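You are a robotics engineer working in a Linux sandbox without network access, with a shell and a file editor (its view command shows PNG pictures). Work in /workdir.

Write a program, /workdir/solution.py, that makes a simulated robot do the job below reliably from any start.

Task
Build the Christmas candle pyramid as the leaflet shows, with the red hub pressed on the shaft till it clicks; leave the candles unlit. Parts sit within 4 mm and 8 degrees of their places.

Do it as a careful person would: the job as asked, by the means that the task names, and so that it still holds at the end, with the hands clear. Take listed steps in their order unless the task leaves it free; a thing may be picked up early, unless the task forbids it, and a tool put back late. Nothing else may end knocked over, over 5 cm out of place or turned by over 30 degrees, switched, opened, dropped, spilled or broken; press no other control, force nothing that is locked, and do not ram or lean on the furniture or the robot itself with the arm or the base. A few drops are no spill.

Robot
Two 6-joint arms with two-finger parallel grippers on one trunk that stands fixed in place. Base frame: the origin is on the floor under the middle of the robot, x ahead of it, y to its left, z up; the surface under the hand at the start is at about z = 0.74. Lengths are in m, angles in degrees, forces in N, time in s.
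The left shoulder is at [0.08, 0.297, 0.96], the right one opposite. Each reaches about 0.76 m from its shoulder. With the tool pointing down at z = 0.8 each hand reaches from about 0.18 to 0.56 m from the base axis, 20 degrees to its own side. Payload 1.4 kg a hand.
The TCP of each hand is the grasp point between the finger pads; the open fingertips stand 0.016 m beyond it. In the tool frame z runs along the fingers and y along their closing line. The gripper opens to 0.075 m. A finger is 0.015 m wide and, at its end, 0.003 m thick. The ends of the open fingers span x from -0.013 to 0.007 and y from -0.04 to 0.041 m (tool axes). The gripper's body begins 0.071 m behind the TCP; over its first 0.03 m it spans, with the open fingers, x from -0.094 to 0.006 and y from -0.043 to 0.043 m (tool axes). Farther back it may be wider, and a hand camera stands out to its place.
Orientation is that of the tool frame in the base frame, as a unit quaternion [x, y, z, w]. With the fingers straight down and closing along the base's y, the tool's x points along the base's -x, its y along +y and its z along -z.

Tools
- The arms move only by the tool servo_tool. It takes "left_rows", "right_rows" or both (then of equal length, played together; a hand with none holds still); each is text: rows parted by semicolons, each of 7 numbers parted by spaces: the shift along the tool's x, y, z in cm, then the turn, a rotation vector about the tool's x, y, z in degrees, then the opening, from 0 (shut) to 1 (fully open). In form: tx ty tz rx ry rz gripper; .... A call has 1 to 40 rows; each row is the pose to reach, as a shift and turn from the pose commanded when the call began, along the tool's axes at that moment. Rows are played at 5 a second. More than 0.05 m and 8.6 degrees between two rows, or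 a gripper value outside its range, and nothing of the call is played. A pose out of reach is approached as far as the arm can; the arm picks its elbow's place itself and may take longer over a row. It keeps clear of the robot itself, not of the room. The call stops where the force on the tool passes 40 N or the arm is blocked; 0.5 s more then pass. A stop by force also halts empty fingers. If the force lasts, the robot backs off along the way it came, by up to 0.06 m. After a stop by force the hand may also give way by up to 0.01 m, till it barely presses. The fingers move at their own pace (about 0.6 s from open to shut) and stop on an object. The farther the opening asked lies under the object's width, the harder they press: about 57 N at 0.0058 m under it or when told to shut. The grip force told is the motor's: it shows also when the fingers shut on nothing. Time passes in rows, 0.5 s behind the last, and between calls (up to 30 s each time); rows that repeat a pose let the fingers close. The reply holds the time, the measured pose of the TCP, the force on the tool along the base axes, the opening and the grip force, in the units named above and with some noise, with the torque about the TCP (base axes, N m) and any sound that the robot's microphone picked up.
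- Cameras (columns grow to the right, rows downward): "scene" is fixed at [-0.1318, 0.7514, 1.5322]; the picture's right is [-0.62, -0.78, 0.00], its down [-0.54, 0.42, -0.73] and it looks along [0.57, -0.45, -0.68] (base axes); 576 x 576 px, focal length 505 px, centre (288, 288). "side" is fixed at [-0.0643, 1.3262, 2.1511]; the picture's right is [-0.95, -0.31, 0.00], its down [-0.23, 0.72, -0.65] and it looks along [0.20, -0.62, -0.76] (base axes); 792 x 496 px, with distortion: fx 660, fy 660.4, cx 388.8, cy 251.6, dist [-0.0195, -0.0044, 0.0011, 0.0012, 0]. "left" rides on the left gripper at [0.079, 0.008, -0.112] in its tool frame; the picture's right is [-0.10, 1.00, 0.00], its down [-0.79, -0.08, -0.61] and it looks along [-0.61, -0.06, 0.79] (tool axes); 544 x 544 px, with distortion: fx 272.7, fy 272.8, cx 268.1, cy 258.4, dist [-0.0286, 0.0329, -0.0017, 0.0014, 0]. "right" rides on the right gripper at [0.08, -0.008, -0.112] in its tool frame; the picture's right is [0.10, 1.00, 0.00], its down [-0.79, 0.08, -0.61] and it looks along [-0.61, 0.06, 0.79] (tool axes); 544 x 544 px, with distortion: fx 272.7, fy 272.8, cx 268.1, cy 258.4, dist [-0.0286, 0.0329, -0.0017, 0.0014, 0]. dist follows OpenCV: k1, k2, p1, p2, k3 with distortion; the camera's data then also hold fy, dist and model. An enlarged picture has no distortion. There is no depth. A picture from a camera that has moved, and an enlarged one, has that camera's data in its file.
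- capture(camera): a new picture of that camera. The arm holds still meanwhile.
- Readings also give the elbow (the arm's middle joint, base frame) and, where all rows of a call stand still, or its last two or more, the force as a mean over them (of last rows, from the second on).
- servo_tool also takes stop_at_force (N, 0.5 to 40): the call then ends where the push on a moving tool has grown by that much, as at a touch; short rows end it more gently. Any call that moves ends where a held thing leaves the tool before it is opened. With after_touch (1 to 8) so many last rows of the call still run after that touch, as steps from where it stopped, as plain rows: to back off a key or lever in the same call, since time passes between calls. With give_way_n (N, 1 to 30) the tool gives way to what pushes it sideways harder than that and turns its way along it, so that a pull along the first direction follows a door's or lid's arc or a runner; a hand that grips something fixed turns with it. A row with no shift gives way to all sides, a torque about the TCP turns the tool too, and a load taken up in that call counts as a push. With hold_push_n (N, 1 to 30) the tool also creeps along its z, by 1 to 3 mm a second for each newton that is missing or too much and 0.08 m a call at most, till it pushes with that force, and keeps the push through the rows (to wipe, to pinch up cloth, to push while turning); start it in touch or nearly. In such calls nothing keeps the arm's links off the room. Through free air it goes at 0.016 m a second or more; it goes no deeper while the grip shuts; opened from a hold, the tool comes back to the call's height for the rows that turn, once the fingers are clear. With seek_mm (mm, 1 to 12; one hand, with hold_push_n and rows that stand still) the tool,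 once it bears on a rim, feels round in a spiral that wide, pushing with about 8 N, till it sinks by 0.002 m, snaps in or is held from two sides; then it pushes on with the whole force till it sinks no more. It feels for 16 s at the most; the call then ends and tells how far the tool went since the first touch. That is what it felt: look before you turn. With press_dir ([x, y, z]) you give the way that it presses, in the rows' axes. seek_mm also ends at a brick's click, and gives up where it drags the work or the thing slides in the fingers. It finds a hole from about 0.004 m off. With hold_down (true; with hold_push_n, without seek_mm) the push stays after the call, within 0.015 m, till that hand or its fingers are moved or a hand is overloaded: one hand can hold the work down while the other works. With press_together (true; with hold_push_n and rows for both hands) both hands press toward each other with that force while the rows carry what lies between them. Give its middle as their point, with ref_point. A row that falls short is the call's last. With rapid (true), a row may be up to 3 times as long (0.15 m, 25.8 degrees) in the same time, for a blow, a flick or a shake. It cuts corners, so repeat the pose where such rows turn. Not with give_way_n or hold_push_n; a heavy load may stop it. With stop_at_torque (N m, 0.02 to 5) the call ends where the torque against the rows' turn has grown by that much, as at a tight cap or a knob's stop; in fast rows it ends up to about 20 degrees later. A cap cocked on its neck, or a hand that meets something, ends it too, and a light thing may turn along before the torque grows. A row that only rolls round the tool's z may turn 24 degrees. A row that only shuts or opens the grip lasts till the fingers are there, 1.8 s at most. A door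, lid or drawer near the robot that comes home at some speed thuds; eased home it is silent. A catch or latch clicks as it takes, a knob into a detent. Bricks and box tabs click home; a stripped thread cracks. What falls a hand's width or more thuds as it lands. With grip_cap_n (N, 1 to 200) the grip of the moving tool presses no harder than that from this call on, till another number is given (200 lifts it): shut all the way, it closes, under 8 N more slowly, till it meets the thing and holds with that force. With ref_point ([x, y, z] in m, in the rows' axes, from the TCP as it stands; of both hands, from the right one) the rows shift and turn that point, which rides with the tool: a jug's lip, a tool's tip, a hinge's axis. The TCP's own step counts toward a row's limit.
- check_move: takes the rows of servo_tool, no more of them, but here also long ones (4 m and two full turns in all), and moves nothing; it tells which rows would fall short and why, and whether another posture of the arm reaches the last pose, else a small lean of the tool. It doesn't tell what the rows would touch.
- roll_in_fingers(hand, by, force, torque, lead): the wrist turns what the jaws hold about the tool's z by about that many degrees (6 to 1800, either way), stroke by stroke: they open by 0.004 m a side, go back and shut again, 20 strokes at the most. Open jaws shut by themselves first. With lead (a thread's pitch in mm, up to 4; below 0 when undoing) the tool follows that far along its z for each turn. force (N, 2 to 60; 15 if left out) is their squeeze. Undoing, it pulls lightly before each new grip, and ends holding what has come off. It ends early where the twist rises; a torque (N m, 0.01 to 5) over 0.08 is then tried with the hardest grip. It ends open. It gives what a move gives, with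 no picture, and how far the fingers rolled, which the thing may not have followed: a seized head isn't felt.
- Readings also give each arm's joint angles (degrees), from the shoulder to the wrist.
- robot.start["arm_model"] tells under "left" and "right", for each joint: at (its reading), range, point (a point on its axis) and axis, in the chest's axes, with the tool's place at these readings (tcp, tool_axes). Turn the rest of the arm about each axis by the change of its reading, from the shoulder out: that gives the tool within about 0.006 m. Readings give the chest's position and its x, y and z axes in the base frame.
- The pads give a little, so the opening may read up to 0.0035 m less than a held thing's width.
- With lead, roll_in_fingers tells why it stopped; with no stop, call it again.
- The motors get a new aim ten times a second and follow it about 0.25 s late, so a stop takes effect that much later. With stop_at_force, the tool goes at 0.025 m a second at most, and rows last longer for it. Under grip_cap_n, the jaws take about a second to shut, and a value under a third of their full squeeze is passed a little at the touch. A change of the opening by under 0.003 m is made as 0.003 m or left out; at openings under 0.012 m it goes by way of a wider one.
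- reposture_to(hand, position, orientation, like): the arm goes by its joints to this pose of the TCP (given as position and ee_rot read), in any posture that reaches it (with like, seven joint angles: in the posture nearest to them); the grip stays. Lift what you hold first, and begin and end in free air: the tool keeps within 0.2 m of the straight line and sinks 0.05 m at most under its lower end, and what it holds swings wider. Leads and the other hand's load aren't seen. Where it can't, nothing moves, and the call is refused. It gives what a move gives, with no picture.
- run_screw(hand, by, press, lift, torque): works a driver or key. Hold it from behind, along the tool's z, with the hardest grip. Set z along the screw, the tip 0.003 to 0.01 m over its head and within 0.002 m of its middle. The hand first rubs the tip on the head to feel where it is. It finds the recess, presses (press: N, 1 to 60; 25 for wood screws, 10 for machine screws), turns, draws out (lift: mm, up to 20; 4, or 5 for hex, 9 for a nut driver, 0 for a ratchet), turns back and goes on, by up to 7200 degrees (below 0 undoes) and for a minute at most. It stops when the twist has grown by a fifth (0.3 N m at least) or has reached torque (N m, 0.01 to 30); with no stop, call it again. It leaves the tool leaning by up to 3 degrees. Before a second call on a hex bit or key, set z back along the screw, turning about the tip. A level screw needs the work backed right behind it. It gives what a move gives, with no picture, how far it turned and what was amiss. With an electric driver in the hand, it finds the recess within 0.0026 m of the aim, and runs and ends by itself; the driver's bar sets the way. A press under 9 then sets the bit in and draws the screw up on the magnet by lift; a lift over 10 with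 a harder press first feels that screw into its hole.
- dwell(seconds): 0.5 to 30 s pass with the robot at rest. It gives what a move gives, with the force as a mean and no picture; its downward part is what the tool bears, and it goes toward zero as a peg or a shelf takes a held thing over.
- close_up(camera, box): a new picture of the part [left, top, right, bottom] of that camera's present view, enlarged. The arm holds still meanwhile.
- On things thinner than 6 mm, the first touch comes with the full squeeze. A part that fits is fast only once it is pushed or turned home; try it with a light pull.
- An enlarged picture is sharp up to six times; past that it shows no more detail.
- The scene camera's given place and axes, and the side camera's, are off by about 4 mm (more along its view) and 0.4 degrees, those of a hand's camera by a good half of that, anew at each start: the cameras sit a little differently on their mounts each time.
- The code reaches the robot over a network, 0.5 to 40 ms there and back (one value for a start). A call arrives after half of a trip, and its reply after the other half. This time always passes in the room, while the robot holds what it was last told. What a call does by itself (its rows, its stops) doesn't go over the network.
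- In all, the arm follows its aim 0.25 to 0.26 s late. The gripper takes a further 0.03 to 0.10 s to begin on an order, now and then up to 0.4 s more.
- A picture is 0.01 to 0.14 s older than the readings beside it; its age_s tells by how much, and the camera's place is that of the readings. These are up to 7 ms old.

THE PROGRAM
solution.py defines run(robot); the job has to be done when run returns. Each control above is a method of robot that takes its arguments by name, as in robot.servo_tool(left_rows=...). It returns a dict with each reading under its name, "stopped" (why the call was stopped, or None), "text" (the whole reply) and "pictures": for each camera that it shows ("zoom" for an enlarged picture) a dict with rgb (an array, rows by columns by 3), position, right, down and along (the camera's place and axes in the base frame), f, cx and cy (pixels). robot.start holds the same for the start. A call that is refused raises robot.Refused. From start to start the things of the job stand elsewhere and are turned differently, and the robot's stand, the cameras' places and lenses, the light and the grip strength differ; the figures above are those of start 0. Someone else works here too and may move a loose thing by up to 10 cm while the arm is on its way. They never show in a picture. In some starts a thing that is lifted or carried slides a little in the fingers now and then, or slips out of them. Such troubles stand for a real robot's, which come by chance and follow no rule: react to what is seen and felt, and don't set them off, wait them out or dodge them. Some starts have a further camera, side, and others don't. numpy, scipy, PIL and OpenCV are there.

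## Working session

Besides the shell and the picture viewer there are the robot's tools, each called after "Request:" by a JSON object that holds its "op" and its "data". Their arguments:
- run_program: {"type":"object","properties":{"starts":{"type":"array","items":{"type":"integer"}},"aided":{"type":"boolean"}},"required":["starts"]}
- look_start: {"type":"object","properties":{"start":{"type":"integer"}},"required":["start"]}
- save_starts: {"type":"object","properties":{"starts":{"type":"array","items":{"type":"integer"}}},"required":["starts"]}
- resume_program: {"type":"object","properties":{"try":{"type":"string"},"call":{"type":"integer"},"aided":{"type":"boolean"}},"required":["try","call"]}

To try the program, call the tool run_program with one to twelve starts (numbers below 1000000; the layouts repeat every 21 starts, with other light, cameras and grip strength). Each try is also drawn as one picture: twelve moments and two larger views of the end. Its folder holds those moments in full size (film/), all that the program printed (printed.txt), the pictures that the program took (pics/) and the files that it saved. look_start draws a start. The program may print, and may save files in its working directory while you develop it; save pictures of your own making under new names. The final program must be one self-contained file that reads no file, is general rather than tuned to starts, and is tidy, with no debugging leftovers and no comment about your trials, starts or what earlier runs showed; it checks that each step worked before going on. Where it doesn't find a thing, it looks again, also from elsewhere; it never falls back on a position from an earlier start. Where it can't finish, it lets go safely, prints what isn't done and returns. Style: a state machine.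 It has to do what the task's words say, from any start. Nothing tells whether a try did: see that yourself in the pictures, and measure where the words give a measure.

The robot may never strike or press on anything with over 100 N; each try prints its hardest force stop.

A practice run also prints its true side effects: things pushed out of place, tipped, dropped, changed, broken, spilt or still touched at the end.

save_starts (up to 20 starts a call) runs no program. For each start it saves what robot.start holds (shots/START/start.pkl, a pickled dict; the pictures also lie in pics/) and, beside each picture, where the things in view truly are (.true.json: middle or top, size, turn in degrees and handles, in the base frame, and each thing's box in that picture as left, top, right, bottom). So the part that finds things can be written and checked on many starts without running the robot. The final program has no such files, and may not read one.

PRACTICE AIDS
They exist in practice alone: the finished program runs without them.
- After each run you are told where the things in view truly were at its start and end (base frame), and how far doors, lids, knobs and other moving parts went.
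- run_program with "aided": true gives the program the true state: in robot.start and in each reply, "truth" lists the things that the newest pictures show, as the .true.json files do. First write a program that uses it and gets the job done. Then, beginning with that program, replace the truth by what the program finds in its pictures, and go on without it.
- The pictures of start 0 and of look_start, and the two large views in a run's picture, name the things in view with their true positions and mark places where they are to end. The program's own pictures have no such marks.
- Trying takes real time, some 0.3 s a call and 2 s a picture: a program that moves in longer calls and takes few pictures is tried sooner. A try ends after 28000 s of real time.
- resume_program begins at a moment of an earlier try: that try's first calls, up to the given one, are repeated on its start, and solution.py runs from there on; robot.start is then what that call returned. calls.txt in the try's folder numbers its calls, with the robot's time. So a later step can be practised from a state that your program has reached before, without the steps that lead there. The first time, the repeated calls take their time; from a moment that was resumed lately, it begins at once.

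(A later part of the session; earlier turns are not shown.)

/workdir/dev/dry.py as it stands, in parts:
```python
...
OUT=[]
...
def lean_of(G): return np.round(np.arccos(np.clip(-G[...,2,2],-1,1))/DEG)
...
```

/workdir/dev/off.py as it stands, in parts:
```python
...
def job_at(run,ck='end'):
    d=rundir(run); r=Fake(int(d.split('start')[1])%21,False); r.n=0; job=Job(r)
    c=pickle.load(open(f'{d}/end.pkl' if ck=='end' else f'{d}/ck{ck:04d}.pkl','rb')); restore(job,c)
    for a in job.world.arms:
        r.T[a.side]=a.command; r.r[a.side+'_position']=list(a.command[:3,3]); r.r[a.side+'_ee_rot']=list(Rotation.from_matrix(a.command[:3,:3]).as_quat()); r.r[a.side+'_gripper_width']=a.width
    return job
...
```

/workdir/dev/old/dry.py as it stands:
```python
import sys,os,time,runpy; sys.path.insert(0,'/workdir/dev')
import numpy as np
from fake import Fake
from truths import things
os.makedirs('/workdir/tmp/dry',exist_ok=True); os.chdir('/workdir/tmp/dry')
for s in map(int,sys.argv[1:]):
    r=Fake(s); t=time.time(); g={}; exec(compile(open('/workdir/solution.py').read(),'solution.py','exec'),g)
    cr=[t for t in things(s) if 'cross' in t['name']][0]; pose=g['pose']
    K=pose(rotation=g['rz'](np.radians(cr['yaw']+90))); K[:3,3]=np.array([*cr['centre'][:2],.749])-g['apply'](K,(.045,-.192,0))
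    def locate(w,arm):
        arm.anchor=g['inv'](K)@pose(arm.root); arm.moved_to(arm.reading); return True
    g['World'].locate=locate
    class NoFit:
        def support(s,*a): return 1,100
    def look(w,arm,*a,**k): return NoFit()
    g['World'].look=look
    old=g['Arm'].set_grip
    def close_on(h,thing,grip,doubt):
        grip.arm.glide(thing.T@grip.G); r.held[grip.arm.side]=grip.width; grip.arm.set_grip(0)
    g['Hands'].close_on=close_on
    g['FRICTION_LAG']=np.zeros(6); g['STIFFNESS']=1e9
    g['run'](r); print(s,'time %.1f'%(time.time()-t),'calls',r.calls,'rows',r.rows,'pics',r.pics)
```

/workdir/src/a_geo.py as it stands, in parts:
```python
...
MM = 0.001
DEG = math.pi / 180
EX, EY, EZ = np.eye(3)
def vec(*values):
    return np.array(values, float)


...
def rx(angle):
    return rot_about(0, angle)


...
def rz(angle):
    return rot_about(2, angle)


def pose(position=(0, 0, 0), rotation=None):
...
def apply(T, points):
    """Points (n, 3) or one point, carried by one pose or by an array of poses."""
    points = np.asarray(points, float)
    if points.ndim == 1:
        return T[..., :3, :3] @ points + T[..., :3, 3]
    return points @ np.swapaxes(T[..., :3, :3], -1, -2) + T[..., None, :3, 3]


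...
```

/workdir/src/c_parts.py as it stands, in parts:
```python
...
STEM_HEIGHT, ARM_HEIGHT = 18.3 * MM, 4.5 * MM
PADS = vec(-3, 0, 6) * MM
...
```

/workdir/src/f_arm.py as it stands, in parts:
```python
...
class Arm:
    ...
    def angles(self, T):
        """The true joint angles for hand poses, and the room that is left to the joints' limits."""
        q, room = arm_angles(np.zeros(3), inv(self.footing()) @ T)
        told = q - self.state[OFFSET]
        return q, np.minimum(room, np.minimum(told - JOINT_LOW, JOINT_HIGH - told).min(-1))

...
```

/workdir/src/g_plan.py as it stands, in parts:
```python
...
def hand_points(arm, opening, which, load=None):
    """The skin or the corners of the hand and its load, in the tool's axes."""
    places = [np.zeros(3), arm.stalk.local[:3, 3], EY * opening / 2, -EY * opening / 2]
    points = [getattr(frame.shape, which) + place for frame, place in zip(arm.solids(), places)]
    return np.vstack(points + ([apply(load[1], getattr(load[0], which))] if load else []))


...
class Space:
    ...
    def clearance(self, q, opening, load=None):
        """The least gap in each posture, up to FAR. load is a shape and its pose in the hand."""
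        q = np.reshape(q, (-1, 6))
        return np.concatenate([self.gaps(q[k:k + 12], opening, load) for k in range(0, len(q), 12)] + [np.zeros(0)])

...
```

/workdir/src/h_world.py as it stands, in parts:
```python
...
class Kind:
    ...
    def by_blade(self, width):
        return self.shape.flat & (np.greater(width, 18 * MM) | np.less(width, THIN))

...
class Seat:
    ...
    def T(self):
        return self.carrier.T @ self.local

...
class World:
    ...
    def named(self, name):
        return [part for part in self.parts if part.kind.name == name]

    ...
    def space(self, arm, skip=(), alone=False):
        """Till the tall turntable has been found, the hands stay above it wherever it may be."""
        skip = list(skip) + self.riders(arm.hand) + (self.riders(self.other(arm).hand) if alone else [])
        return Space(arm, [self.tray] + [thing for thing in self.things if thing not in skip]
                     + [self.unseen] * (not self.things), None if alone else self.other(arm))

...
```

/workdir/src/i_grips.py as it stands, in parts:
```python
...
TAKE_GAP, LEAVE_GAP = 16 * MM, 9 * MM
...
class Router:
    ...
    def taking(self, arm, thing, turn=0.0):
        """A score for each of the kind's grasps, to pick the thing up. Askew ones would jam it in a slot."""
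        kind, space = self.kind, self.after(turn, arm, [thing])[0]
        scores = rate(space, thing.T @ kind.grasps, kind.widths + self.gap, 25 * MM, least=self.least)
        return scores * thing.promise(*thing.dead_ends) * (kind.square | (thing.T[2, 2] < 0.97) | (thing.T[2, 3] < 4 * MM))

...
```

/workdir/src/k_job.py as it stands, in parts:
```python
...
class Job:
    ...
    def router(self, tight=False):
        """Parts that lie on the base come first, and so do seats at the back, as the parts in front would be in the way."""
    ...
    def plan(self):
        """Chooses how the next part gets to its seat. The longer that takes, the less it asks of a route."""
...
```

```bash
cd /workdir; export OMP_NUM_THREADS=1 OPENBLAS_NUM_THREADS=1; cat dev/mk.sh dev/base.py dev/x_drop.py dev/t31.py; ls runs/041_start155/*.pkl; grep -n "== choose" runs/041_start155/dev.txt | tail -8; cat dev/dry.py
```

```text
#!/bin/bash
# dev build: sources, hooks and extra lines; mk.sh [-s STOP] [-r RUN CALL] [files]
cd /workdir; X=""
while [[ $1 == -* ]]; do case $1 in
 -s) X+="STOP_AT='$2'"$'\n'; shift 2;;
 -r) X+=$(python3 - <<P
import pickle,base64,glob
c=pickle.load(open(glob.glob('runs/$2*/ck%04d.pkl'%$3)[0],'rb')); c['pictures']={s:dict(a['lens']) for s,a in zip(('left','right'),c['arms'])}
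print('RESUME=%r'%base64.b64encode(pickle.dumps(c)))
P
)$'\n'; shift 3;;
esac; done
(cat src/*.py dev/rec.py dev/hook.py; echo "$X"; cat /dev/null "$@") > solution.py; python3 -m py_compile solution.py
import sys,os; sys.path.insert(0,'/workdir/dev')
for _f in sorted(os.listdir('/workdir/src')):
    if _f.endswith('.py'): exec(compile(open('/workdir/src/'+_f).read(),_f,'exec'))
from logs import *
np.set_printoptions(precision=2,suppress=True,linewidth=190)
def save(f,im): cv2.imwrite(f,np.ascontiguousarray(im[:,:,::-1]))
def read_pose(r,h): return pose(r[h+'_position'],Rotation.from_quat(r[h+'_ee_rot']).as_matrix())
def overlay(view,frames,solids=None,scale=1,fit=None,size=None):
    if size: scale=size/view.rgb.shape[1]
    im=cv2.resize(view.rgb,None,fx=scale,fy=scale,interpolation=cv2.INTER_CUBIC if scale>=1 else cv2.INTER_AREA)
    if fit:
        for o,sup in zip(fit.outlines,np.split(getattr(fit,'marks',np.zeros(0)),np.cumsum([len(o) for o in fit.outlines])[:-1])):
            if o.view is view:
                px=view.distorted(view.pixels(o.points())[0])*scale
                for p,s in zip(px,sup): cv2.circle(im,tuple(np.int32((p-.5)*16)),10,(0,255,0) if s>.25 else (255,0,255),-1,cv2.LINE_AA,4)
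    elif frames:
        o=Outline(view,frames,solids or frames,spacing=4/scale,most=2000)
        for p in view.distorted(o.pixel)*scale: cv2.circle(im,tuple(np.int32((p-.5)*16)),8,(0,255,255),-1,cv2.LINE_AA,4)
    return im
def grid(ims,cols):
    h=max(i.shape[0] for i in ims); w=max(i.shape[1] for i in ims)
    out=np.zeros((h*((len(ims)+cols-1)//cols),w*cols,3),np.uint8)
    for k,i in enumerate(ims): out[h*(k//cols):h*(k//cols)+i.shape[0],w*(k%cols):w*(k%cols)+i.shape[1]]=i
    return out
# ---- dev: injected drops
_inj={}
_init=Job.__init__
def _init2(self,robot):
    _init(self,robot)
    rng=np.random.default_rng(int(robot.start['pictures']['scene']['rgb'][::7,::7].sum()))
    _inj.update(rng=rng,what=rng.choice(WHAT),n=rng.integers(0,4),done=False)
    print('inject',_inj['what'],_inj['n'])
Job.__init__=_init2
_send=Arm.send
def _send2(self,readings):
    if self.held and not _inj['done'] and self.held.kind.name==_inj['what'] and len(readings)>3:
        _inj['n']-=1
        if _inj['n']<0 or len(readings)>9 and _inj['rng'].random()<.7:
            _inj['done']=True; k=_inj['rng'].integers(2,len(readings)+1)
            _send(self,readings[:k]); log('   DROP at',self.held.T[:3,3]*1000,'tilt %.0f'%(math.acos(self.held.T[2,2])/DEG)); print('drop at',self.held.T[:3,3]*1000)
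            self.grip=(self.width+.012)/FULL_OPENING; _send(self,[self.aim()]*4); self.grip=0; _send(self,[self.aim()]*3)
            raise Stopped('stopped in row 1 (%s hand): the held thing left the tool'%self.side)
    _send(self,readings)
Arm.send=_send2
_take=Job.take
def take(self):
    nxt=_take(self); w=self.world; c=self.cross
    if _inj['what']=='flip' and not _inj['done'] and w.holder(c):
        _inj['done']=True; a=w.holder(c); b=w.other(a); m=Meetings(w,c,5*MM); kind=c.kind
        giver=Grip(a,inv(c.local),a.width,None,13*MM,None)
        found=[(*m.find(giver,g),g) for g in (grip_of(b,kind,kind.costs,i) for i in np.flatnonzero(kind.widths<.023))]
        s,q,g=max(found,key=lambda f:f[0]); log('   FLIP',s)
        self.hands.hand_over(c,g,q); self.hands.lay_down(b); print('flipped at',c.T[:3,3]*1000,c.T[2,2]); c.lose()
        return self.survey
    return nxt
Job.take=take
from t20 import *
import off, base
probes1=base.probes
def probes2(shape, rng, count=50):
    points = shape.skin[rng.integers(len(shape.skin), size=1500)] + rng.normal(0, 4 * MM, (1500, 3))
    points = points[points[:, 2] < 125 * MM]
    depth = (np.einsum('cfd,pd->pcf', shape.planes[..., :3], points) - shape.planes[..., 3]).max(2)
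    covered = np.mean([shape.hides(eye, 2 * points - eye, 0) for eye in SPOKES[::5]], 0)
    inner, outer = (np.flatnonzero(where)[:count] for where in (depth.min(1) < 0, (depth.min(1) > 4.5 * MM) & (covered < 0.5)))
    chosen = np.concatenate([inner, outer])
    weight = np.concatenate([np.full(len(inner), 1 / len(inner)), np.full(len(outer), -0.8 / len(outer))])
    return np.float32(points[chosen]), np.array(shape.stuffs)[depth.argmin(1)[chosen]], weight
solids=[w.tray]+w.things
ev=Evidence([v for v in views if v.dist is not None],*WHOLE_KIT)
for t in w.things: ev.explain(t)
ev.shares*=ev.box.cells[:,0]>TABLE_EDGE; kind.tries=80
for pr in (probes1,probes2):
    base.probes=pr
    for seed in range(3):
        G=ev.guesses(kind.shape,kind.rolls,np.random.default_rng(seed))
        for s,T in G[:1]: print(pr.__name__,'%.2f'%s,(apply(T,EZ*.018)*1000).round(),T[:3,2])
        print([(k,round(float(s),2)) for k,(s,T) in enumerate(G) if norm(apply(T,EZ*.018)-vec(0,-311,18)*MM)<15*MM][:3],[(f.T[:3,3]*1000,f.T[:3,2],f.seen) for f in detect(kind,1,views,G,solids)])
runs/041_start155/ck0047.pkl
runs/041_start155/ck0083.pkl
runs/041_start155/ck0123.pkl
runs/041_start155/ck0184.pkl
runs/041_start155/ck0221.pkl
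runs/041_start155/ck0259.pkl
runs/041_start155/ck0296.pkl
runs/041_start155/ck0334.pkl
runs/041_start155/ck0371.pkl
runs/041_start155/ck0430.pkl
runs/041_start155/ck0470.pkl
runs/041_start155/ck0507.pkl
runs/041_start155/ck0542.pkl
runs/041_start155/ck0586.pkl
runs/041_start155/ck0624.pkl
runs/041_start155/ck0661.pkl
runs/041_start155/ck0699.pkl
runs/041_start155/ck0716.pkl
runs/041_start155/ck0752.pkl
runs/041_start155/ck0790.pkl
runs/041_start155/ck0837.pkl
runs/041_start155/ck0891.pkl
runs/041_start155/ck0953.pkl
runs/041_start155/ck0967.pkl
runs/041_start155/ck1040.pkl
runs/041_start155/ck1086.pkl
runs/041_start155/ck1100.pkl
runs/041_start155/ck1141.pkl
runs/041_start155/end.pkl
runs/041_start155/log.pkl
1057:== choose call 837 cpu 126
1127:== choose call 891 cpu 138
1210:== choose call 953 cpu 146
1238:== choose call 967 cpu 152
1330:== choose call 1040 cpu 164
1378:== choose call 1086 cpu 173
1405:== choose call 1100 cpu 174
1444:== choose call 1141 cpu 182
# dry run: the logic on a kinematic stand-in with perfect sight, from the survey checkpoints
from off import *
import off,sys,traceback
def surveyed(k):
    return [os.path.basename(os.path.dirname(p)) for p in sorted(glob.glob(f'/workdir/runs/02[067]_start{k}/ck0043.pkl'))][-1]
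OUT=[]
def _log(*a): OUT.append(' '.join(map(str,a)))
import base as _b
_b.log=off.log=_log
class F:
    views=[]
def sight(self,eyes,things,*a,**k):
    eyes[0].robot.pics+=len(eyes)+1
    return F
Hands.sight=sight; Hands.face=Hands.try_swings=lambda *a:None
def study(self,thing):
    if not thing.facing[0]: self.world.go_to_see(thing,-thing.T[:3,0]-.5*EZ); thing.facing[0]=1
Hands.study=study
_press=Hands.press
def press(self,thing,grip): _press(self,thing,grip); grip.arm.clicks+=1
Hands.press=press
Job.survey=lambda self:None
_co=Hands.close_on
def close_on(self,thing,grip):
    grip.arm.robot.held[grip.arm.side]=grip.width; return _co(self,thing,grip)
Hands.close_on=close_on
def insert(self,eyes,seat,*a):
    arm=eyes[0]; thing=arm.held
    arm.glide(shifted(seat.goal(thing),EZ*(seat.depth+5*MM))@inv(thing.local),.01); arm.glide(seat.goal(thing)@inv(thing.local),.01); thing.local=inv(arm.hand.T)@seat.goal(thing)
    arm.robot.calls+=6; arm.robot.pics+=15; return eyes
Hands.insert=insert
FRICTION_LAG[:]=0
_way=Space.way
def way(self,a,b,*k):
    t=time.time(); r=_way(self,a,b,*k); t=time.time()-t
    if r is not None:
        q=np.vstack([np.linspace(u,v,25) for u,v in zip([a,*r],r)]); c=self.clearance(q,*k)
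        if t>1.5 or len(r)>4 or c.min()<min(c[0],c[-1],.008)-.002: _log('      way %.1fs n=%d min %.1f ends %.1f %.1f'%(t,len(r),c.min()*1e3,c[0]*1e3,c[-1]*1e3))
    else: _log('      no way %.1fs'%t,self.clearance([a,b],*k)*1000)
    return r
Space.way=way
def dry(k,stop=None):
    job=job_at(surveyed(k),43); OUT.clear(); t=time.time(); state=job.choose; n=0
    for a in job.world.arms: a.state[STRAY]=0; a.state[DRIFT]=0
    job.snowman.facing[:]=0; job.hub.local=pose(job.hub.middle*(1,1,0),rz(yaw_of(job.hub.T)))
    try:
        while state and n<400:
            n+=1; OUT.append('== '+state.__name__)
            state=state()
            if job.step and job.step.name==stop: break
    except Exception as e:
        OUT.append('!! '+repr(e)+' '+' < '.join(f.name for f in traceback.extract_tb(e.__traceback__)[::-1]))
        if not isinstance(e,Blocked): traceback.print_exc()
    c=collections.Counter(OUT); r=job.robot
    open(f'/workdir/tmp/dry{k}.txt','w').write('\n'.join(l for l in OUT if not l.startswith(('==','   grasp','   width','   final','   steered','   push','      hover','   lifted')))+'\n')
    pickle.dump(checkpoint(job),open(f'/workdir/tmp/dry{k}.pkl','wb'))
    print(k,'kit %.0f %.0f'%tuple(inv(job.world.arms[0].stand)[:2,3]*1000),'seated',sum(p.seat is not None for p in job.world.parts),'over',c['== hand_over'],'steer',c['== steer'],'calls',r.calls,'pics',r.pics,'%.0fs'%(time.time()-t),job.step and job.step.name,OUT[-1] if OUT[-1][0]=='!' else '',flush=True)
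    return job
def at_end(k):
    job=job_at(surveyed(k),43); restore(job,pickle.load(open(f'/workdir/tmp/dry{k}.pkl','rb')))
    r=job.robot
    for a in job.world.arms:
        r.T[a.side]=a.command; r.r[a.side+'_position']=list(a.command[:3,3]); r.r[a.side+'_ee_rot']=list(Rotation.from_matrix(a.command[:3,:3]).as_quat()); r.r[a.side+'_gripper_width']=a.width; r.held[a.side]=a.width
    job.step=next((step for step in job.steps if job.free_seats(step)),None)
    return job
def lean_of(G): return np.round(np.arccos(np.clip(-G[...,2,2],-1,1))/DEG)
if __name__=='__main__':
    for k in sys.argv[1:]: dry(int(k))
```

```bash
cd /workdir; export OMP_NUM_THREADS=1 OPENBLAS_NUM_THREADS=1; cat > dev/t32.py <<'E'
# a paddle in the gap between the back rack and its rail
from dry import *
import dry,off,base
def depth(shape,p): return ((p[...,None,None,:]*shape.planes[...,:3]).sum(-1)-shape.planes[...,3]).max(-1).min(-1)
def setup(x=15.5,y=238,yaw=0,flip=False):
    job=job_at('041_start155',1040); w=job.world
    p=[t for t in w.named('paddle') if not t.seat][0]
    R=np.column_stack([(0,1,0),(0,0,-1),(-1,0,0)]).astype(float)
    R=rz(yaw*DEG)@rx(8*DEG)@R
    p.local=pose(vec(x,y,5.8)*MM-R@(EZ*STEM_HEIGHT),R); job.step=job.steps[-1]
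    return job,p
if __name__=='__main__':
    job,p=setup(); w=job.world
    print('paddle in tray by',depth(w.tray.shape,apply(p.T,p.shape.skin)).min()*1000, p.middle*1000)
    for k in range(9):
        OUT.clear(); t=time.time()
        try: nxt=job.plan()
        except Exception as e: print(repr(e)); break
        r=job.route; g=r.grips[0]
        pts=apply(p.T@g.G,hand_points(g.arm,g.opening,'skin')); 
        print(OUT[-1][:150],nxt.__name__,'width',g.width*1000,'open',g.opening*1000,'depth %.1f'%(depth(w.tray.shape,pts).min()*1000))
        p.misses.append(g.G); p.failures+=1
E
python3 dev/t32.py
```

```text
Traceback (most recent call last):
  File "/workdir/dev/t32.py", line 13, in <module>
    job,p=setup(); w=job.world
          ~~~~~^^
  File "/workdir/dev/t32.py", line 7, in setup
    p=[t for t in w.named('paddle') if not t.seat][0]
      ~~~~~~~~~~~~~~~~~~~~~~~~~~~~~~~~~~~~~~~~~~~~^^^
IndexError: list index out of range
```

```bash
cd /workdir; export OMP_NUM_THREADS=1 OPENBLAS_NUM_THREADS=1; sed -i "s/'041_start155',1040/'041_start155',967/" dev/t32.py; python3 dev/t32.py
```

```text
paddle in tray by -2.4995522884693755 [ 18.69 290.3   13.06]
   route paddle 0.3 [('left', 90, array([24., -5., 18.])), ('right', 75, array([ 2.,  0., 15.])), ('left', 45, array([33.,  0., 25.]))] turn 0 5.8s take width 10.3 open 19.3 depth -6.7
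   route paddle 0.3 [('left', 76, array([43., -6., 20.])), ('right', 75, array([ 2.,  0., 15.])), ('left', 45, array([33.,  0., 25.]))] turn 0 5.6s take width 12.5 open 21.5 depth -8.0
   route paddle 0.3 [('left', 90, array([17., -6., 18.])), ('right', 90, array([50.,  5., 18.])), ('left', 30, array([19.,  0., 25.]))] turn 0 5.3s take width 10.3 open 19.3 depth -6.7
   route paddle 0.2 [('left', 90, array([24., -5., 18.])), ('right', 61, array([94., 13., 26.])), ('left', 30, array([19.,  0., 25.]))] turn 0 5.7s take width 10.3 open 19.3 depth -6.7
   route paddle 0.2 [('left', 90, array([24., -5., 18.])), ('right', 61, array([94., 13., 26.])), ('left', 30, array([19.,  0., 25.]))] turn 0 5.8s take width 10.3 open 19.3 depth -6.7
   route paddle 0.2 [('left', 90, array([24., -5., 18.])), ('right', 75, array([ 2.,  0., 15.])), ('left', 30, array([36.,  0., 19.]))] turn 0 5.5s take width 10.3 open 19.3 depth -6.7
   route paddle 0.2 [('left', 90, array([17., -6., 18.])), ('right', 59, array([ 94., -11.,  12.])), ('left', 30, array([19.,  0., 25.]))] turn 0 6.2s take width 10.3 open 19.3 depth -6.7
   route paddle 0.2 [('left', 90, array([17., -6., 18.])), ('right', 59, array([ 94., -11.,  12.])), ('left', 30, array([19.,  0., 25.]))] turn 0 5.3s take width 10.3 open 19.3 depth -6.7
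   route paddle 0.2 [('left', 90, array([17., -6., 18.])), ('right', 59, array([ 94., -11.,  12.])), ('left', 30, array([19.,  0., 25.]))] turn 0 5.5s take width 10.3 open 19.3 depth -6.7
```

```bash
cd /workdir; export OMP_NUM_THREADS=1 OPENBLAS_NUM_THREADS=1; cat > /tmp/t.py <<'E'
from t32 import *
job,p=setup(x=17.5); w=job.world; kind=p.kind
print('paddle in tray by',depth(w.tray.shape,apply(p.T,p.shape.skin)).min()*1000)
print(len(kind.grasps),collections.Counter((kind.widths*1000).round(1)))
for tight in (False,True):
    r=job.router(tight)
    for arm in w.arms:
        s=r.taking(arm,p)
        for i in np.flatnonzero(s):
            G=kind.grasps[i]; T=p.T@G
            print(tight,arm.side,i,'w %.1f'%(kind.widths[i]*1000),'s %.1f'%(s[i]*1000),'at',(apply(G,PADS)*1000).round(),'lean',lean_of(T),'depth %.1f'%(1000*depth(w.tray.shape,apply(T,hand_points(arm,kind.widths[i]+r.gap,'skin'))).min()))
arm=w.arms[0]; sp=w.space(arm,[p],alone=True)
for i in np.flatnonzero(kind.by_blade(kind.widths)):
    T=p.T@kind.grasps[i]; q,room=arm.angles(T)
    if lean_of(T)<70: print(i,'w %.1f'%(kind.widths[i]*1000),(apply(kind.grasps[i],PADS)*1000).round(),'lean',lean_of(T),'z',T[:3,2],'room %.2f'%room,'clear',sp.clearance(q,kind.widths[i]+LEAVE_GAP)*1000)
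E
cd dev; PYTHONPATH=$PYTHONPATH:/workdir/dev python3 /tmp/t.py
```

```text
paddle in tray by -1.3313707292684547
1504 Counter({np.float64(12.5): 855, np.float64(10.3): 411, np.float64(43.4): 147, np.float64(2.5): 91})
True left 151 w 10.3 s 0.3 at [22. -1. 18.] lean 22.0 depth -6.0
True left 152 w 10.3 s 0.4 at [22. -1. 18.] lean 7.0 depth -5.4
True left 153 w 10.3 s 0.4 at [22. -1. 18.] lean 7.0 depth -5.3
True left 154 w 10.3 s 0.4 at [22. -1. 18.] lean 8.0 depth -5.3
True left 156 w 10.3 s 0.2 at [22. -1. 18.] lean 14.0 depth -5.4
True left 358 w 10.3 s 0.2 at [36. -1. 18.] lean 22.0 depth -5.4
True left 359 w 10.3 s 0.4 at [36. -1. 18.] lean 7.0 depth -5.3
True left 360 w 10.3 s 0.4 at [36. -1. 18.] lean 8.0 depth -5.3
True left 362 w 10.3 s 0.2 at [36. -1. 18.] lean 14.0 depth -5.3
True left 425 w 12.5 s 2.7 at [36. -1. 19.] lean 16.0 depth -7.8
True left 427 w 12.5 s 2.6 at [36. -1. 19.] lean 17.0 depth -8.3
True left 762 w 10.3 s 0.3 at [26. -4. 18.] lean 7.0 depth -5.3
True left 816 w 12.5 s 2.3 at [19. -6. 20.] lean 26.0 depth -7.6
True left 817 w 12.5 s 2.6 at [26. -4. 19.] lean 16.0 depth -7.8
True left 819 w 12.5 s 2.6 at [24. -5. 20.] lean 17.0 depth -7.9
True left 821 w 12.5 s 2.5 at [24. -5. 20.] lean 20.0 depth -7.9
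True left 823 w 12.5 s 2.3 at [23. -6. 20.] lean 25.0 depth -7.9
True left 1049 w 12.5 s 0.7 at [33. -6. 20.] lean 39.0 depth -7.3
True left 1051 w 12.5 s 2.5 at [30. -6. 20.] lean 16.0 depth -7.3
True left 1053 w 12.5 s 2.5 at [28. -5. 20.] lean 17.0 depth -7.9
True left 1054 w 12.5 s 2.4 at [37. -5. 20.] lean 20.0 depth -6.9
True left 1056 w 12.5 s 2.3 at [36. -6. 20.] lean 25.0 depth -7.4
True left 1058 w 12.5 s 2.1 at [36. -6. 20.] lean 30.0 depth -7.6
True left 1244 w 12.5 s 2.5 at [41. -5. 20.] lean 17.0 depth -6.7
True left 1245 w 12.5 s 2.4 at [41. -4. 19.] lean 20.0 depth -7.5
1280 w 43.4 [104.   1.  17.] lean 68.0 z [ 0.43 -0.82 -0.37] room 0.19 clear [-111.02]
1281 w 43.4 [99. -3. 24.] lean 68.0 z [ 0.43 -0.82 -0.37] room -0.50 clear [-60.43]
1282 w 43.4 [104.  -0.  19.] lean 63.0 z [ 0.61 -0.65 -0.45] room 0.54 clear [-106.33]
1283 w 43.4 [97. -3. 24.] lean 63.0 z [ 0.61 -0.65 -0.45] room -0.07 clear [-33.02]
1284 w 43.4 [103.  -1.  20.] lean 60.0 z [ 0.75 -0.43 -0.5 ] room 0.79 clear [-80.01]
1285 w 43.4 [96. -3. 24.] lean 60.0 z [ 0.75 -0.43 -0.5 ] room 0.14 clear [-31.07]
1286 w 43.4 [103.  -2.  21.] lean 59.0 z [ 0.83 -0.19 -0.52] room 0.78 clear [-100.53]
1287 w 43.4 [94. -3. 23.] lean 59.0 z [ 0.83 -0.19 -0.52] room 0.25 clear [-28.59]
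1288 w 43.4 [102.  -3.  23.] lean 60.0 z [ 0.86  0.07 -0.5 ] room 0.59 clear [-41.17]
1289 w 43.4 [92. -3. 23.] lean 60.0 z [ 0.86  0.07 -0.5 ] room 0.32 clear [-33.59]
1290 w 43.4 [101.  -3.  23.] lean 61.0 z [ 0.86  0.17 -0.49] room 0.53 clear [-32.08]
1291 w 43.4 [92. -2. 22.] lean 61.0 z [ 0.86  0.17 -0.49] room 0.34 clear [-35.33]
1292 w 43.4 [100.  -3.  23.] lean 62.0 z [ 0.84  0.27 -0.46] room 0.49 clear [-32.81]
1293 w 43.4 [92. -2. 22.] lean 62.0 z [ 0.84  0.27 -0.46] room 0.36 clear [-60.59]
1294 w 43.4 [100.  -3.  24.] lean 64.0 z [ 0.82  0.37 -0.43] room 0.47 clear [-33.38]
1295 w 43.4 [91. -2. 21.] lean 64.0 z [ 0.82  0.37 -0.43] room 0.38 clear [-94.08]
1296 w 43.4 [99. -3. 24.] lean 66.0 z [ 0.79  0.47 -0.4 ] room 0.45 clear [-33.8]
1297 w 43.4 [91. -1. 21.] lean 66.0 z [ 0.79  0.47 -0.4 ] room 0.40 clear [-127.78]
1298 w 43.4 [98. -3. 24.] lean 69.0 z [ 0.75  0.56 -0.37] room 0.45 clear [-34.06]
1299 w 43.4 [91. -1. 20.] lean 69.0 z [ 0.75  0.56 -0.37] room 0.42 clear [-161.34]
1329 w 43.4 [104.   1.  17.] lean 64.0 z [ 0.38 -0.81 -0.44] room 0.03 clear [-119.13]
1330 w 43.4 [99. -4. 23.] lean 64.0 z [ 0.38 -0.81 -0.44] room -0.43 clear [-47.92]
1331 w 43.4 [104.  -0.  19.] lean 56.0 z [ 0.54 -0.64 -0.55] room 0.61 clear [-103.53]
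1332 w 43.4 [97. -4. 23.] lean 56.0 z [ 0.54 -0.64 -0.55] room -0.06 clear [-22.51]
1333 w 43.4 [103.  -1.  20.] lean 51.0 z [ 0.66 -0.42 -0.63] room 0.86 clear [-109.74]
1334 w 43.4 [96. -4. 23.] lean 51.0 z [ 0.66 -0.42 -0.63] room 0.14 clear [-20.3]
1335 w 43.4 [103.  -2.  21.] lean 49.0 z [ 0.73 -0.17 -0.66] room 0.81 clear [-42.22]
1336 w 43.4 [94. -4. 23.] lean 49.0 z [ 0.73 -0.17 -0.66] room 0.26 clear [-17.03]
1337 w 43.4 [102.  -3.  22.] lean 50.0 z [ 0.76  0.09 -0.64] room 0.72 clear [-19.2]
1338 w 43.4 [92. -3. 22.] lean 50.0 z [ 0.76  0.09 -0.64] room 0.34 clear [-21.56]
1339 w 43.4 [101.  -4.  22.] lean 51.0 z [ 0.76  0.19 -0.63] room 0.69 clear [-20.38]
1340 w 43.4 [92. -3. 22.] lean 51.0 z [ 0.76  0.19 -0.63] room 0.37 clear [-23.87]
1341 w 43.4 [100.  -4.  23.] lean 53.0 z [ 0.74  0.29 -0.6 ] room 0.66 clear [-21.38]
1342 w 43.4 [92. -3. 21.] lean 53.0 z [ 0.74  0.29 -0.6 ] room 0.40 clear [-25.97]
1343 w 43.4 [100.  -4.  23.] lean 55.0 z [ 0.72  0.39 -0.57] room 0.63 clear [-22.21]
1344 w 43.4 [91. -2. 21.] lean 55.0 z [ 0.72  0.39 -0.57] room 0.43 clear [-40.02]
1345 w 43.4 [99. -4. 23.] lean 58.0 z [ 0.69  0.49 -0.53] room 0.61 clear [-22.85]
1346 w 43.4 [91. -2. 20.] lean 58.0 z [ 0.69  0.49 -0.53] room 0.45 clear [-82.45]
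1347 w 43.4 [98. -4. 23.] lean 61.0 z [ 0.66  0.57 -0.49] room 0.58 clear [-23.29]
1348 w 43.4 [91. -1. 20.] lean 61.0 z [ 0.66  0.57 -0.49] room 0.48 clear [-124.95]
1349 w 43.4 [98. -4. 23.] lean 64.0 z [ 0.62  0.66 -0.44] room 0.55 clear [-23.52]
1350 w 43.4 [90. -1. 19.] lean 64.0 z [ 0.62  0.66 -0.44] room 0.51 clear [-167.06]
1351 w 43.4 [97. -4. 23.] lean 67.0 z [ 0.57  0.73 -0.38] room 0.51 clear [-23.55]
1382 w 43.4 [103.  -1.  20.] lean 68.0 z [ 0.81 -0.45 -0.37] room 0.71 clear [-102.44]
1383 w 43.4 [96. -2. 24.] lean 68.0 z [ 0.81 -0.45 -0.37] room 0.15 clear [-37.7]
1384 w 43.4 [103.  -1.  22.] lean 68.0 z [ 0.9  -0.21 -0.37] room 0.46 clear [-98.12]
1385 w 43.4 [94. -2. 24.] lean 68.0 z [ 0.9  -0.21 -0.37] room 0.24 clear [-38.29]
1425 w 2.5 [95. 12. 25.] lean 69.0 z [-0.13 -0.93 -0.36] room -1.73 clear [-155.41]
1426 w 2.5 [95. 12. 25.] lean 69.0 z [-0.13 -0.93 -0.36] room -1.97 clear [-103.69]
1427 w 2.5 [95. 12. 25.] lean 57.0 z [-0.25 -0.8  -0.55] room -1.73 clear [-70.98]
1428 w 2.5 [95. 12. 25.] lean 57.0 z [-0.25 -0.8  -0.55] room -1.91 clear [-69.16]
1429 w 2.5 [95. 12. 25.] lean 45.0 z [-0.36 -0.62 -0.7 ] room -1.76 clear [-100.29]
1430 w 2.5 [95. 11. 25.] lean 45.0 z [-0.36 -0.62 -0.7 ] room -1.89 clear [-30.27]
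1431 w 2.5 [95. 11. 25.] lean 36.0 z [-0.44 -0.39 -0.81] room -1.80 clear [-40.36]
1432 w 2.5 [94. 11. 25.] lean 36.0 z [-0.44 -0.39 -0.81] room -1.87 clear [-33.46]
1433 w 2.5 [94. 11. 25.] lean 31.0 z [-0.49 -0.14 -0.86] room -1.83 clear [-17.33]
1434 w 2.5 [94. 11. 25.] lean 31.0 z [-0.49 -0.14 -0.86] room -1.85 clear [-25.99]
1435 w 2.5 [94. 11. 25.] lean 31.0 z [-0.51  0.12 -0.85] room -1.86 clear [-28.97]
1436 w 2.5 [94. 11. 25.] lean 31.0 z [-0.51  0.12 -0.85] room -1.81 clear [-14.99]
1437 w 2.5 [94. 11. 25.] lean 33.0 z [-0.5   0.22 -0.83] room -1.86 clear [-32.32]
1438 w 2.5 [94. 11. 25.] lean 33.0 z [-0.5   0.22 -0.83] room -1.79 clear [-9.6]
1439 w 2.5 [94. 11. 25.] lean 36.0 z [-0.5   0.32 -0.81] room -1.86 clear [-33.6]
1440 w 2.5 [94. 11. 25.] lean 36.0 z [-0.5   0.32 -0.81] room -1.77 clear [-2.56]
1441 w 2.5 [94. 11. 25.] lean 40.0 z [-0.48  0.42 -0.77] room -1.87 clear [-32.77]
1442 w 2.5 [94. 11. 25.] lean 44.0 z [-0.46  0.51 -0.72] room -1.87 clear [-29.8]
1443 w 2.5 [94. 11. 25.] lean 48.0 z [-0.44  0.6  -0.67] room -1.87 clear [-24.69]
1444 w 2.5 [93. 11. 25.] lean 53.0 z [-0.41  0.68 -0.61] room -1.87 clear [-17.38]
1445 w 2.5 [93. 11. 25.] lean 57.0 z [-0.38  0.75 -0.54] room -1.88 clear [-7.82]
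1446 w 2.5 [93. 11. 25.] lean 62.0 z [-0.34  0.82 -0.47] room -1.89 clear [-14.73]
1447 w 2.5 [93. 11. 25.] lean 67.0 z [-0.3   0.87 -0.39] room -1.91 clear [-77.63]
1470 w 2.5 [ 95. -12.  11.] lean 69.0 z [-0.13 -0.93 -0.36] room -1.85 clear [-52.41]
1471 w 2.5 [ 95. -12.  11.] lean 69.0 z [-0.13 -0.93 -0.36] room -2.15 clear [-81.55]
1472 w 2.5 [ 95. -12.  11.] lean 57.0 z [-0.25 -0.8  -0.55] room -1.89 clear [-73.04]
1473 w 2.5 [ 95. -13.  11.] lean 57.0 z [-0.25 -0.8  -0.55] room -2.14 clear [-76.63]
1474 w 2.5 [ 95. -13.  11.] lean 45.0 z [-0.36 -0.62 -0.7 ] room -1.96 clear [-28.72]
1475 w 2.5 [ 95. -13.  11.] lean 45.0 z [-0.36 -0.62 -0.7 ] room -2.15 clear [-1.55]
1476 w 2.5 [ 95. -13.  11.] lean 36.0 z [-0.44 -0.39 -0.81] room -2.04 clear [1.15]
1477 w 2.5 [ 94. -13.  11.] lean 36.0 z [-0.44 -0.39 -0.81] room -2.15 clear [-1.51]
1478 w 2.5 [ 94. -13.  11.] lean 31.0 z [-0.49 -0.14 -0.86] room -2.10 clear [0.5]
1479 w 2.5 [ 94. -13.  11.] lean 31.0 z [-0.49 -0.14 -0.86] room -2.13 clear [-1.55]
1480 w 2.5 [ 94. -13.  11.] lean 31.0 z [-0.51  0.12 -0.85] room -2.14 clear [-1.51]
1481 w 2.5 [ 94. -13.  11.] lean 31.0 z [-0.51  0.12 -0.85] room -2.09 clear [-0.93]
1482 w 2.5 [ 94. -13.  11.] lean 33.0 z [-0.5   0.22 -0.83] room -2.14 clear [-1.55]
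1483 w 2.5 [ 94. -13.  11.] lean 33.0 z [-0.5   0.22 -0.83] room -2.07 clear [0.54]
1484 w 2.5 [ 94. -13.  11.] lean 36.0 z [-0.5   0.32 -0.81] room -2.15 clear [-1.51]
1485 w 2.5 [ 94. -13.  11.] lean 36.0 z [-0.5   0.32 -0.81] room -2.04 clear [1.41]
1486 w 2.5 [ 94. -13.  11.] lean 40.0 z [-0.48  0.42 -0.77] room -2.15 clear [-1.55]
1487 w 2.5 [ 94. -13.  11.] lean 40.0 z [-0.48  0.42 -0.77] room -2.01 clear [4.78]
1488 w 2.5 [ 94. -13.  11.] lean 44.0 z [-0.46  0.51 -0.72] room -2.15 clear [-1.51]
1489 w 2.5 [ 94. -13.  11.] lean 44.0 z [-0.46  0.51 -0.72] room -1.98 clear [8.71]
1490 w 2.5 [ 94. -13.  11.] lean 48.0 z [-0.44  0.6  -0.67] room -2.15 clear [-1.51]
1491 w 2.5 [ 93. -13.  11.] lean 48.0 z [-0.44  0.6  -0.67] room -1.95 clear [8.9]
1492 w 2.5 [ 93. -13.  11.] lean 53.0 z [-0.41  0.68 -0.61] room -2.14 clear [-1.55]
1493 w 2.5 [ 93. -13.  11.] lean 53.0 z [-0.41  0.68 -0.61] room -1.92 clear [3.21]
1494 w 2.5 [ 93. -13.  11.] lean 57.0 z [-0.38  0.75 -0.54] room -2.14 clear [0.16]
1495 w 2.5 [ 93. -13.  11.] lean 62.0 z [-0.34  0.82 -0.47] room -2.14 clear [-4.98]
1496 w 2.5 [ 93. -13.  11.] lean 67.0 z [-0.3   0.87 -0.39] room -2.15 clear [-11.]
```

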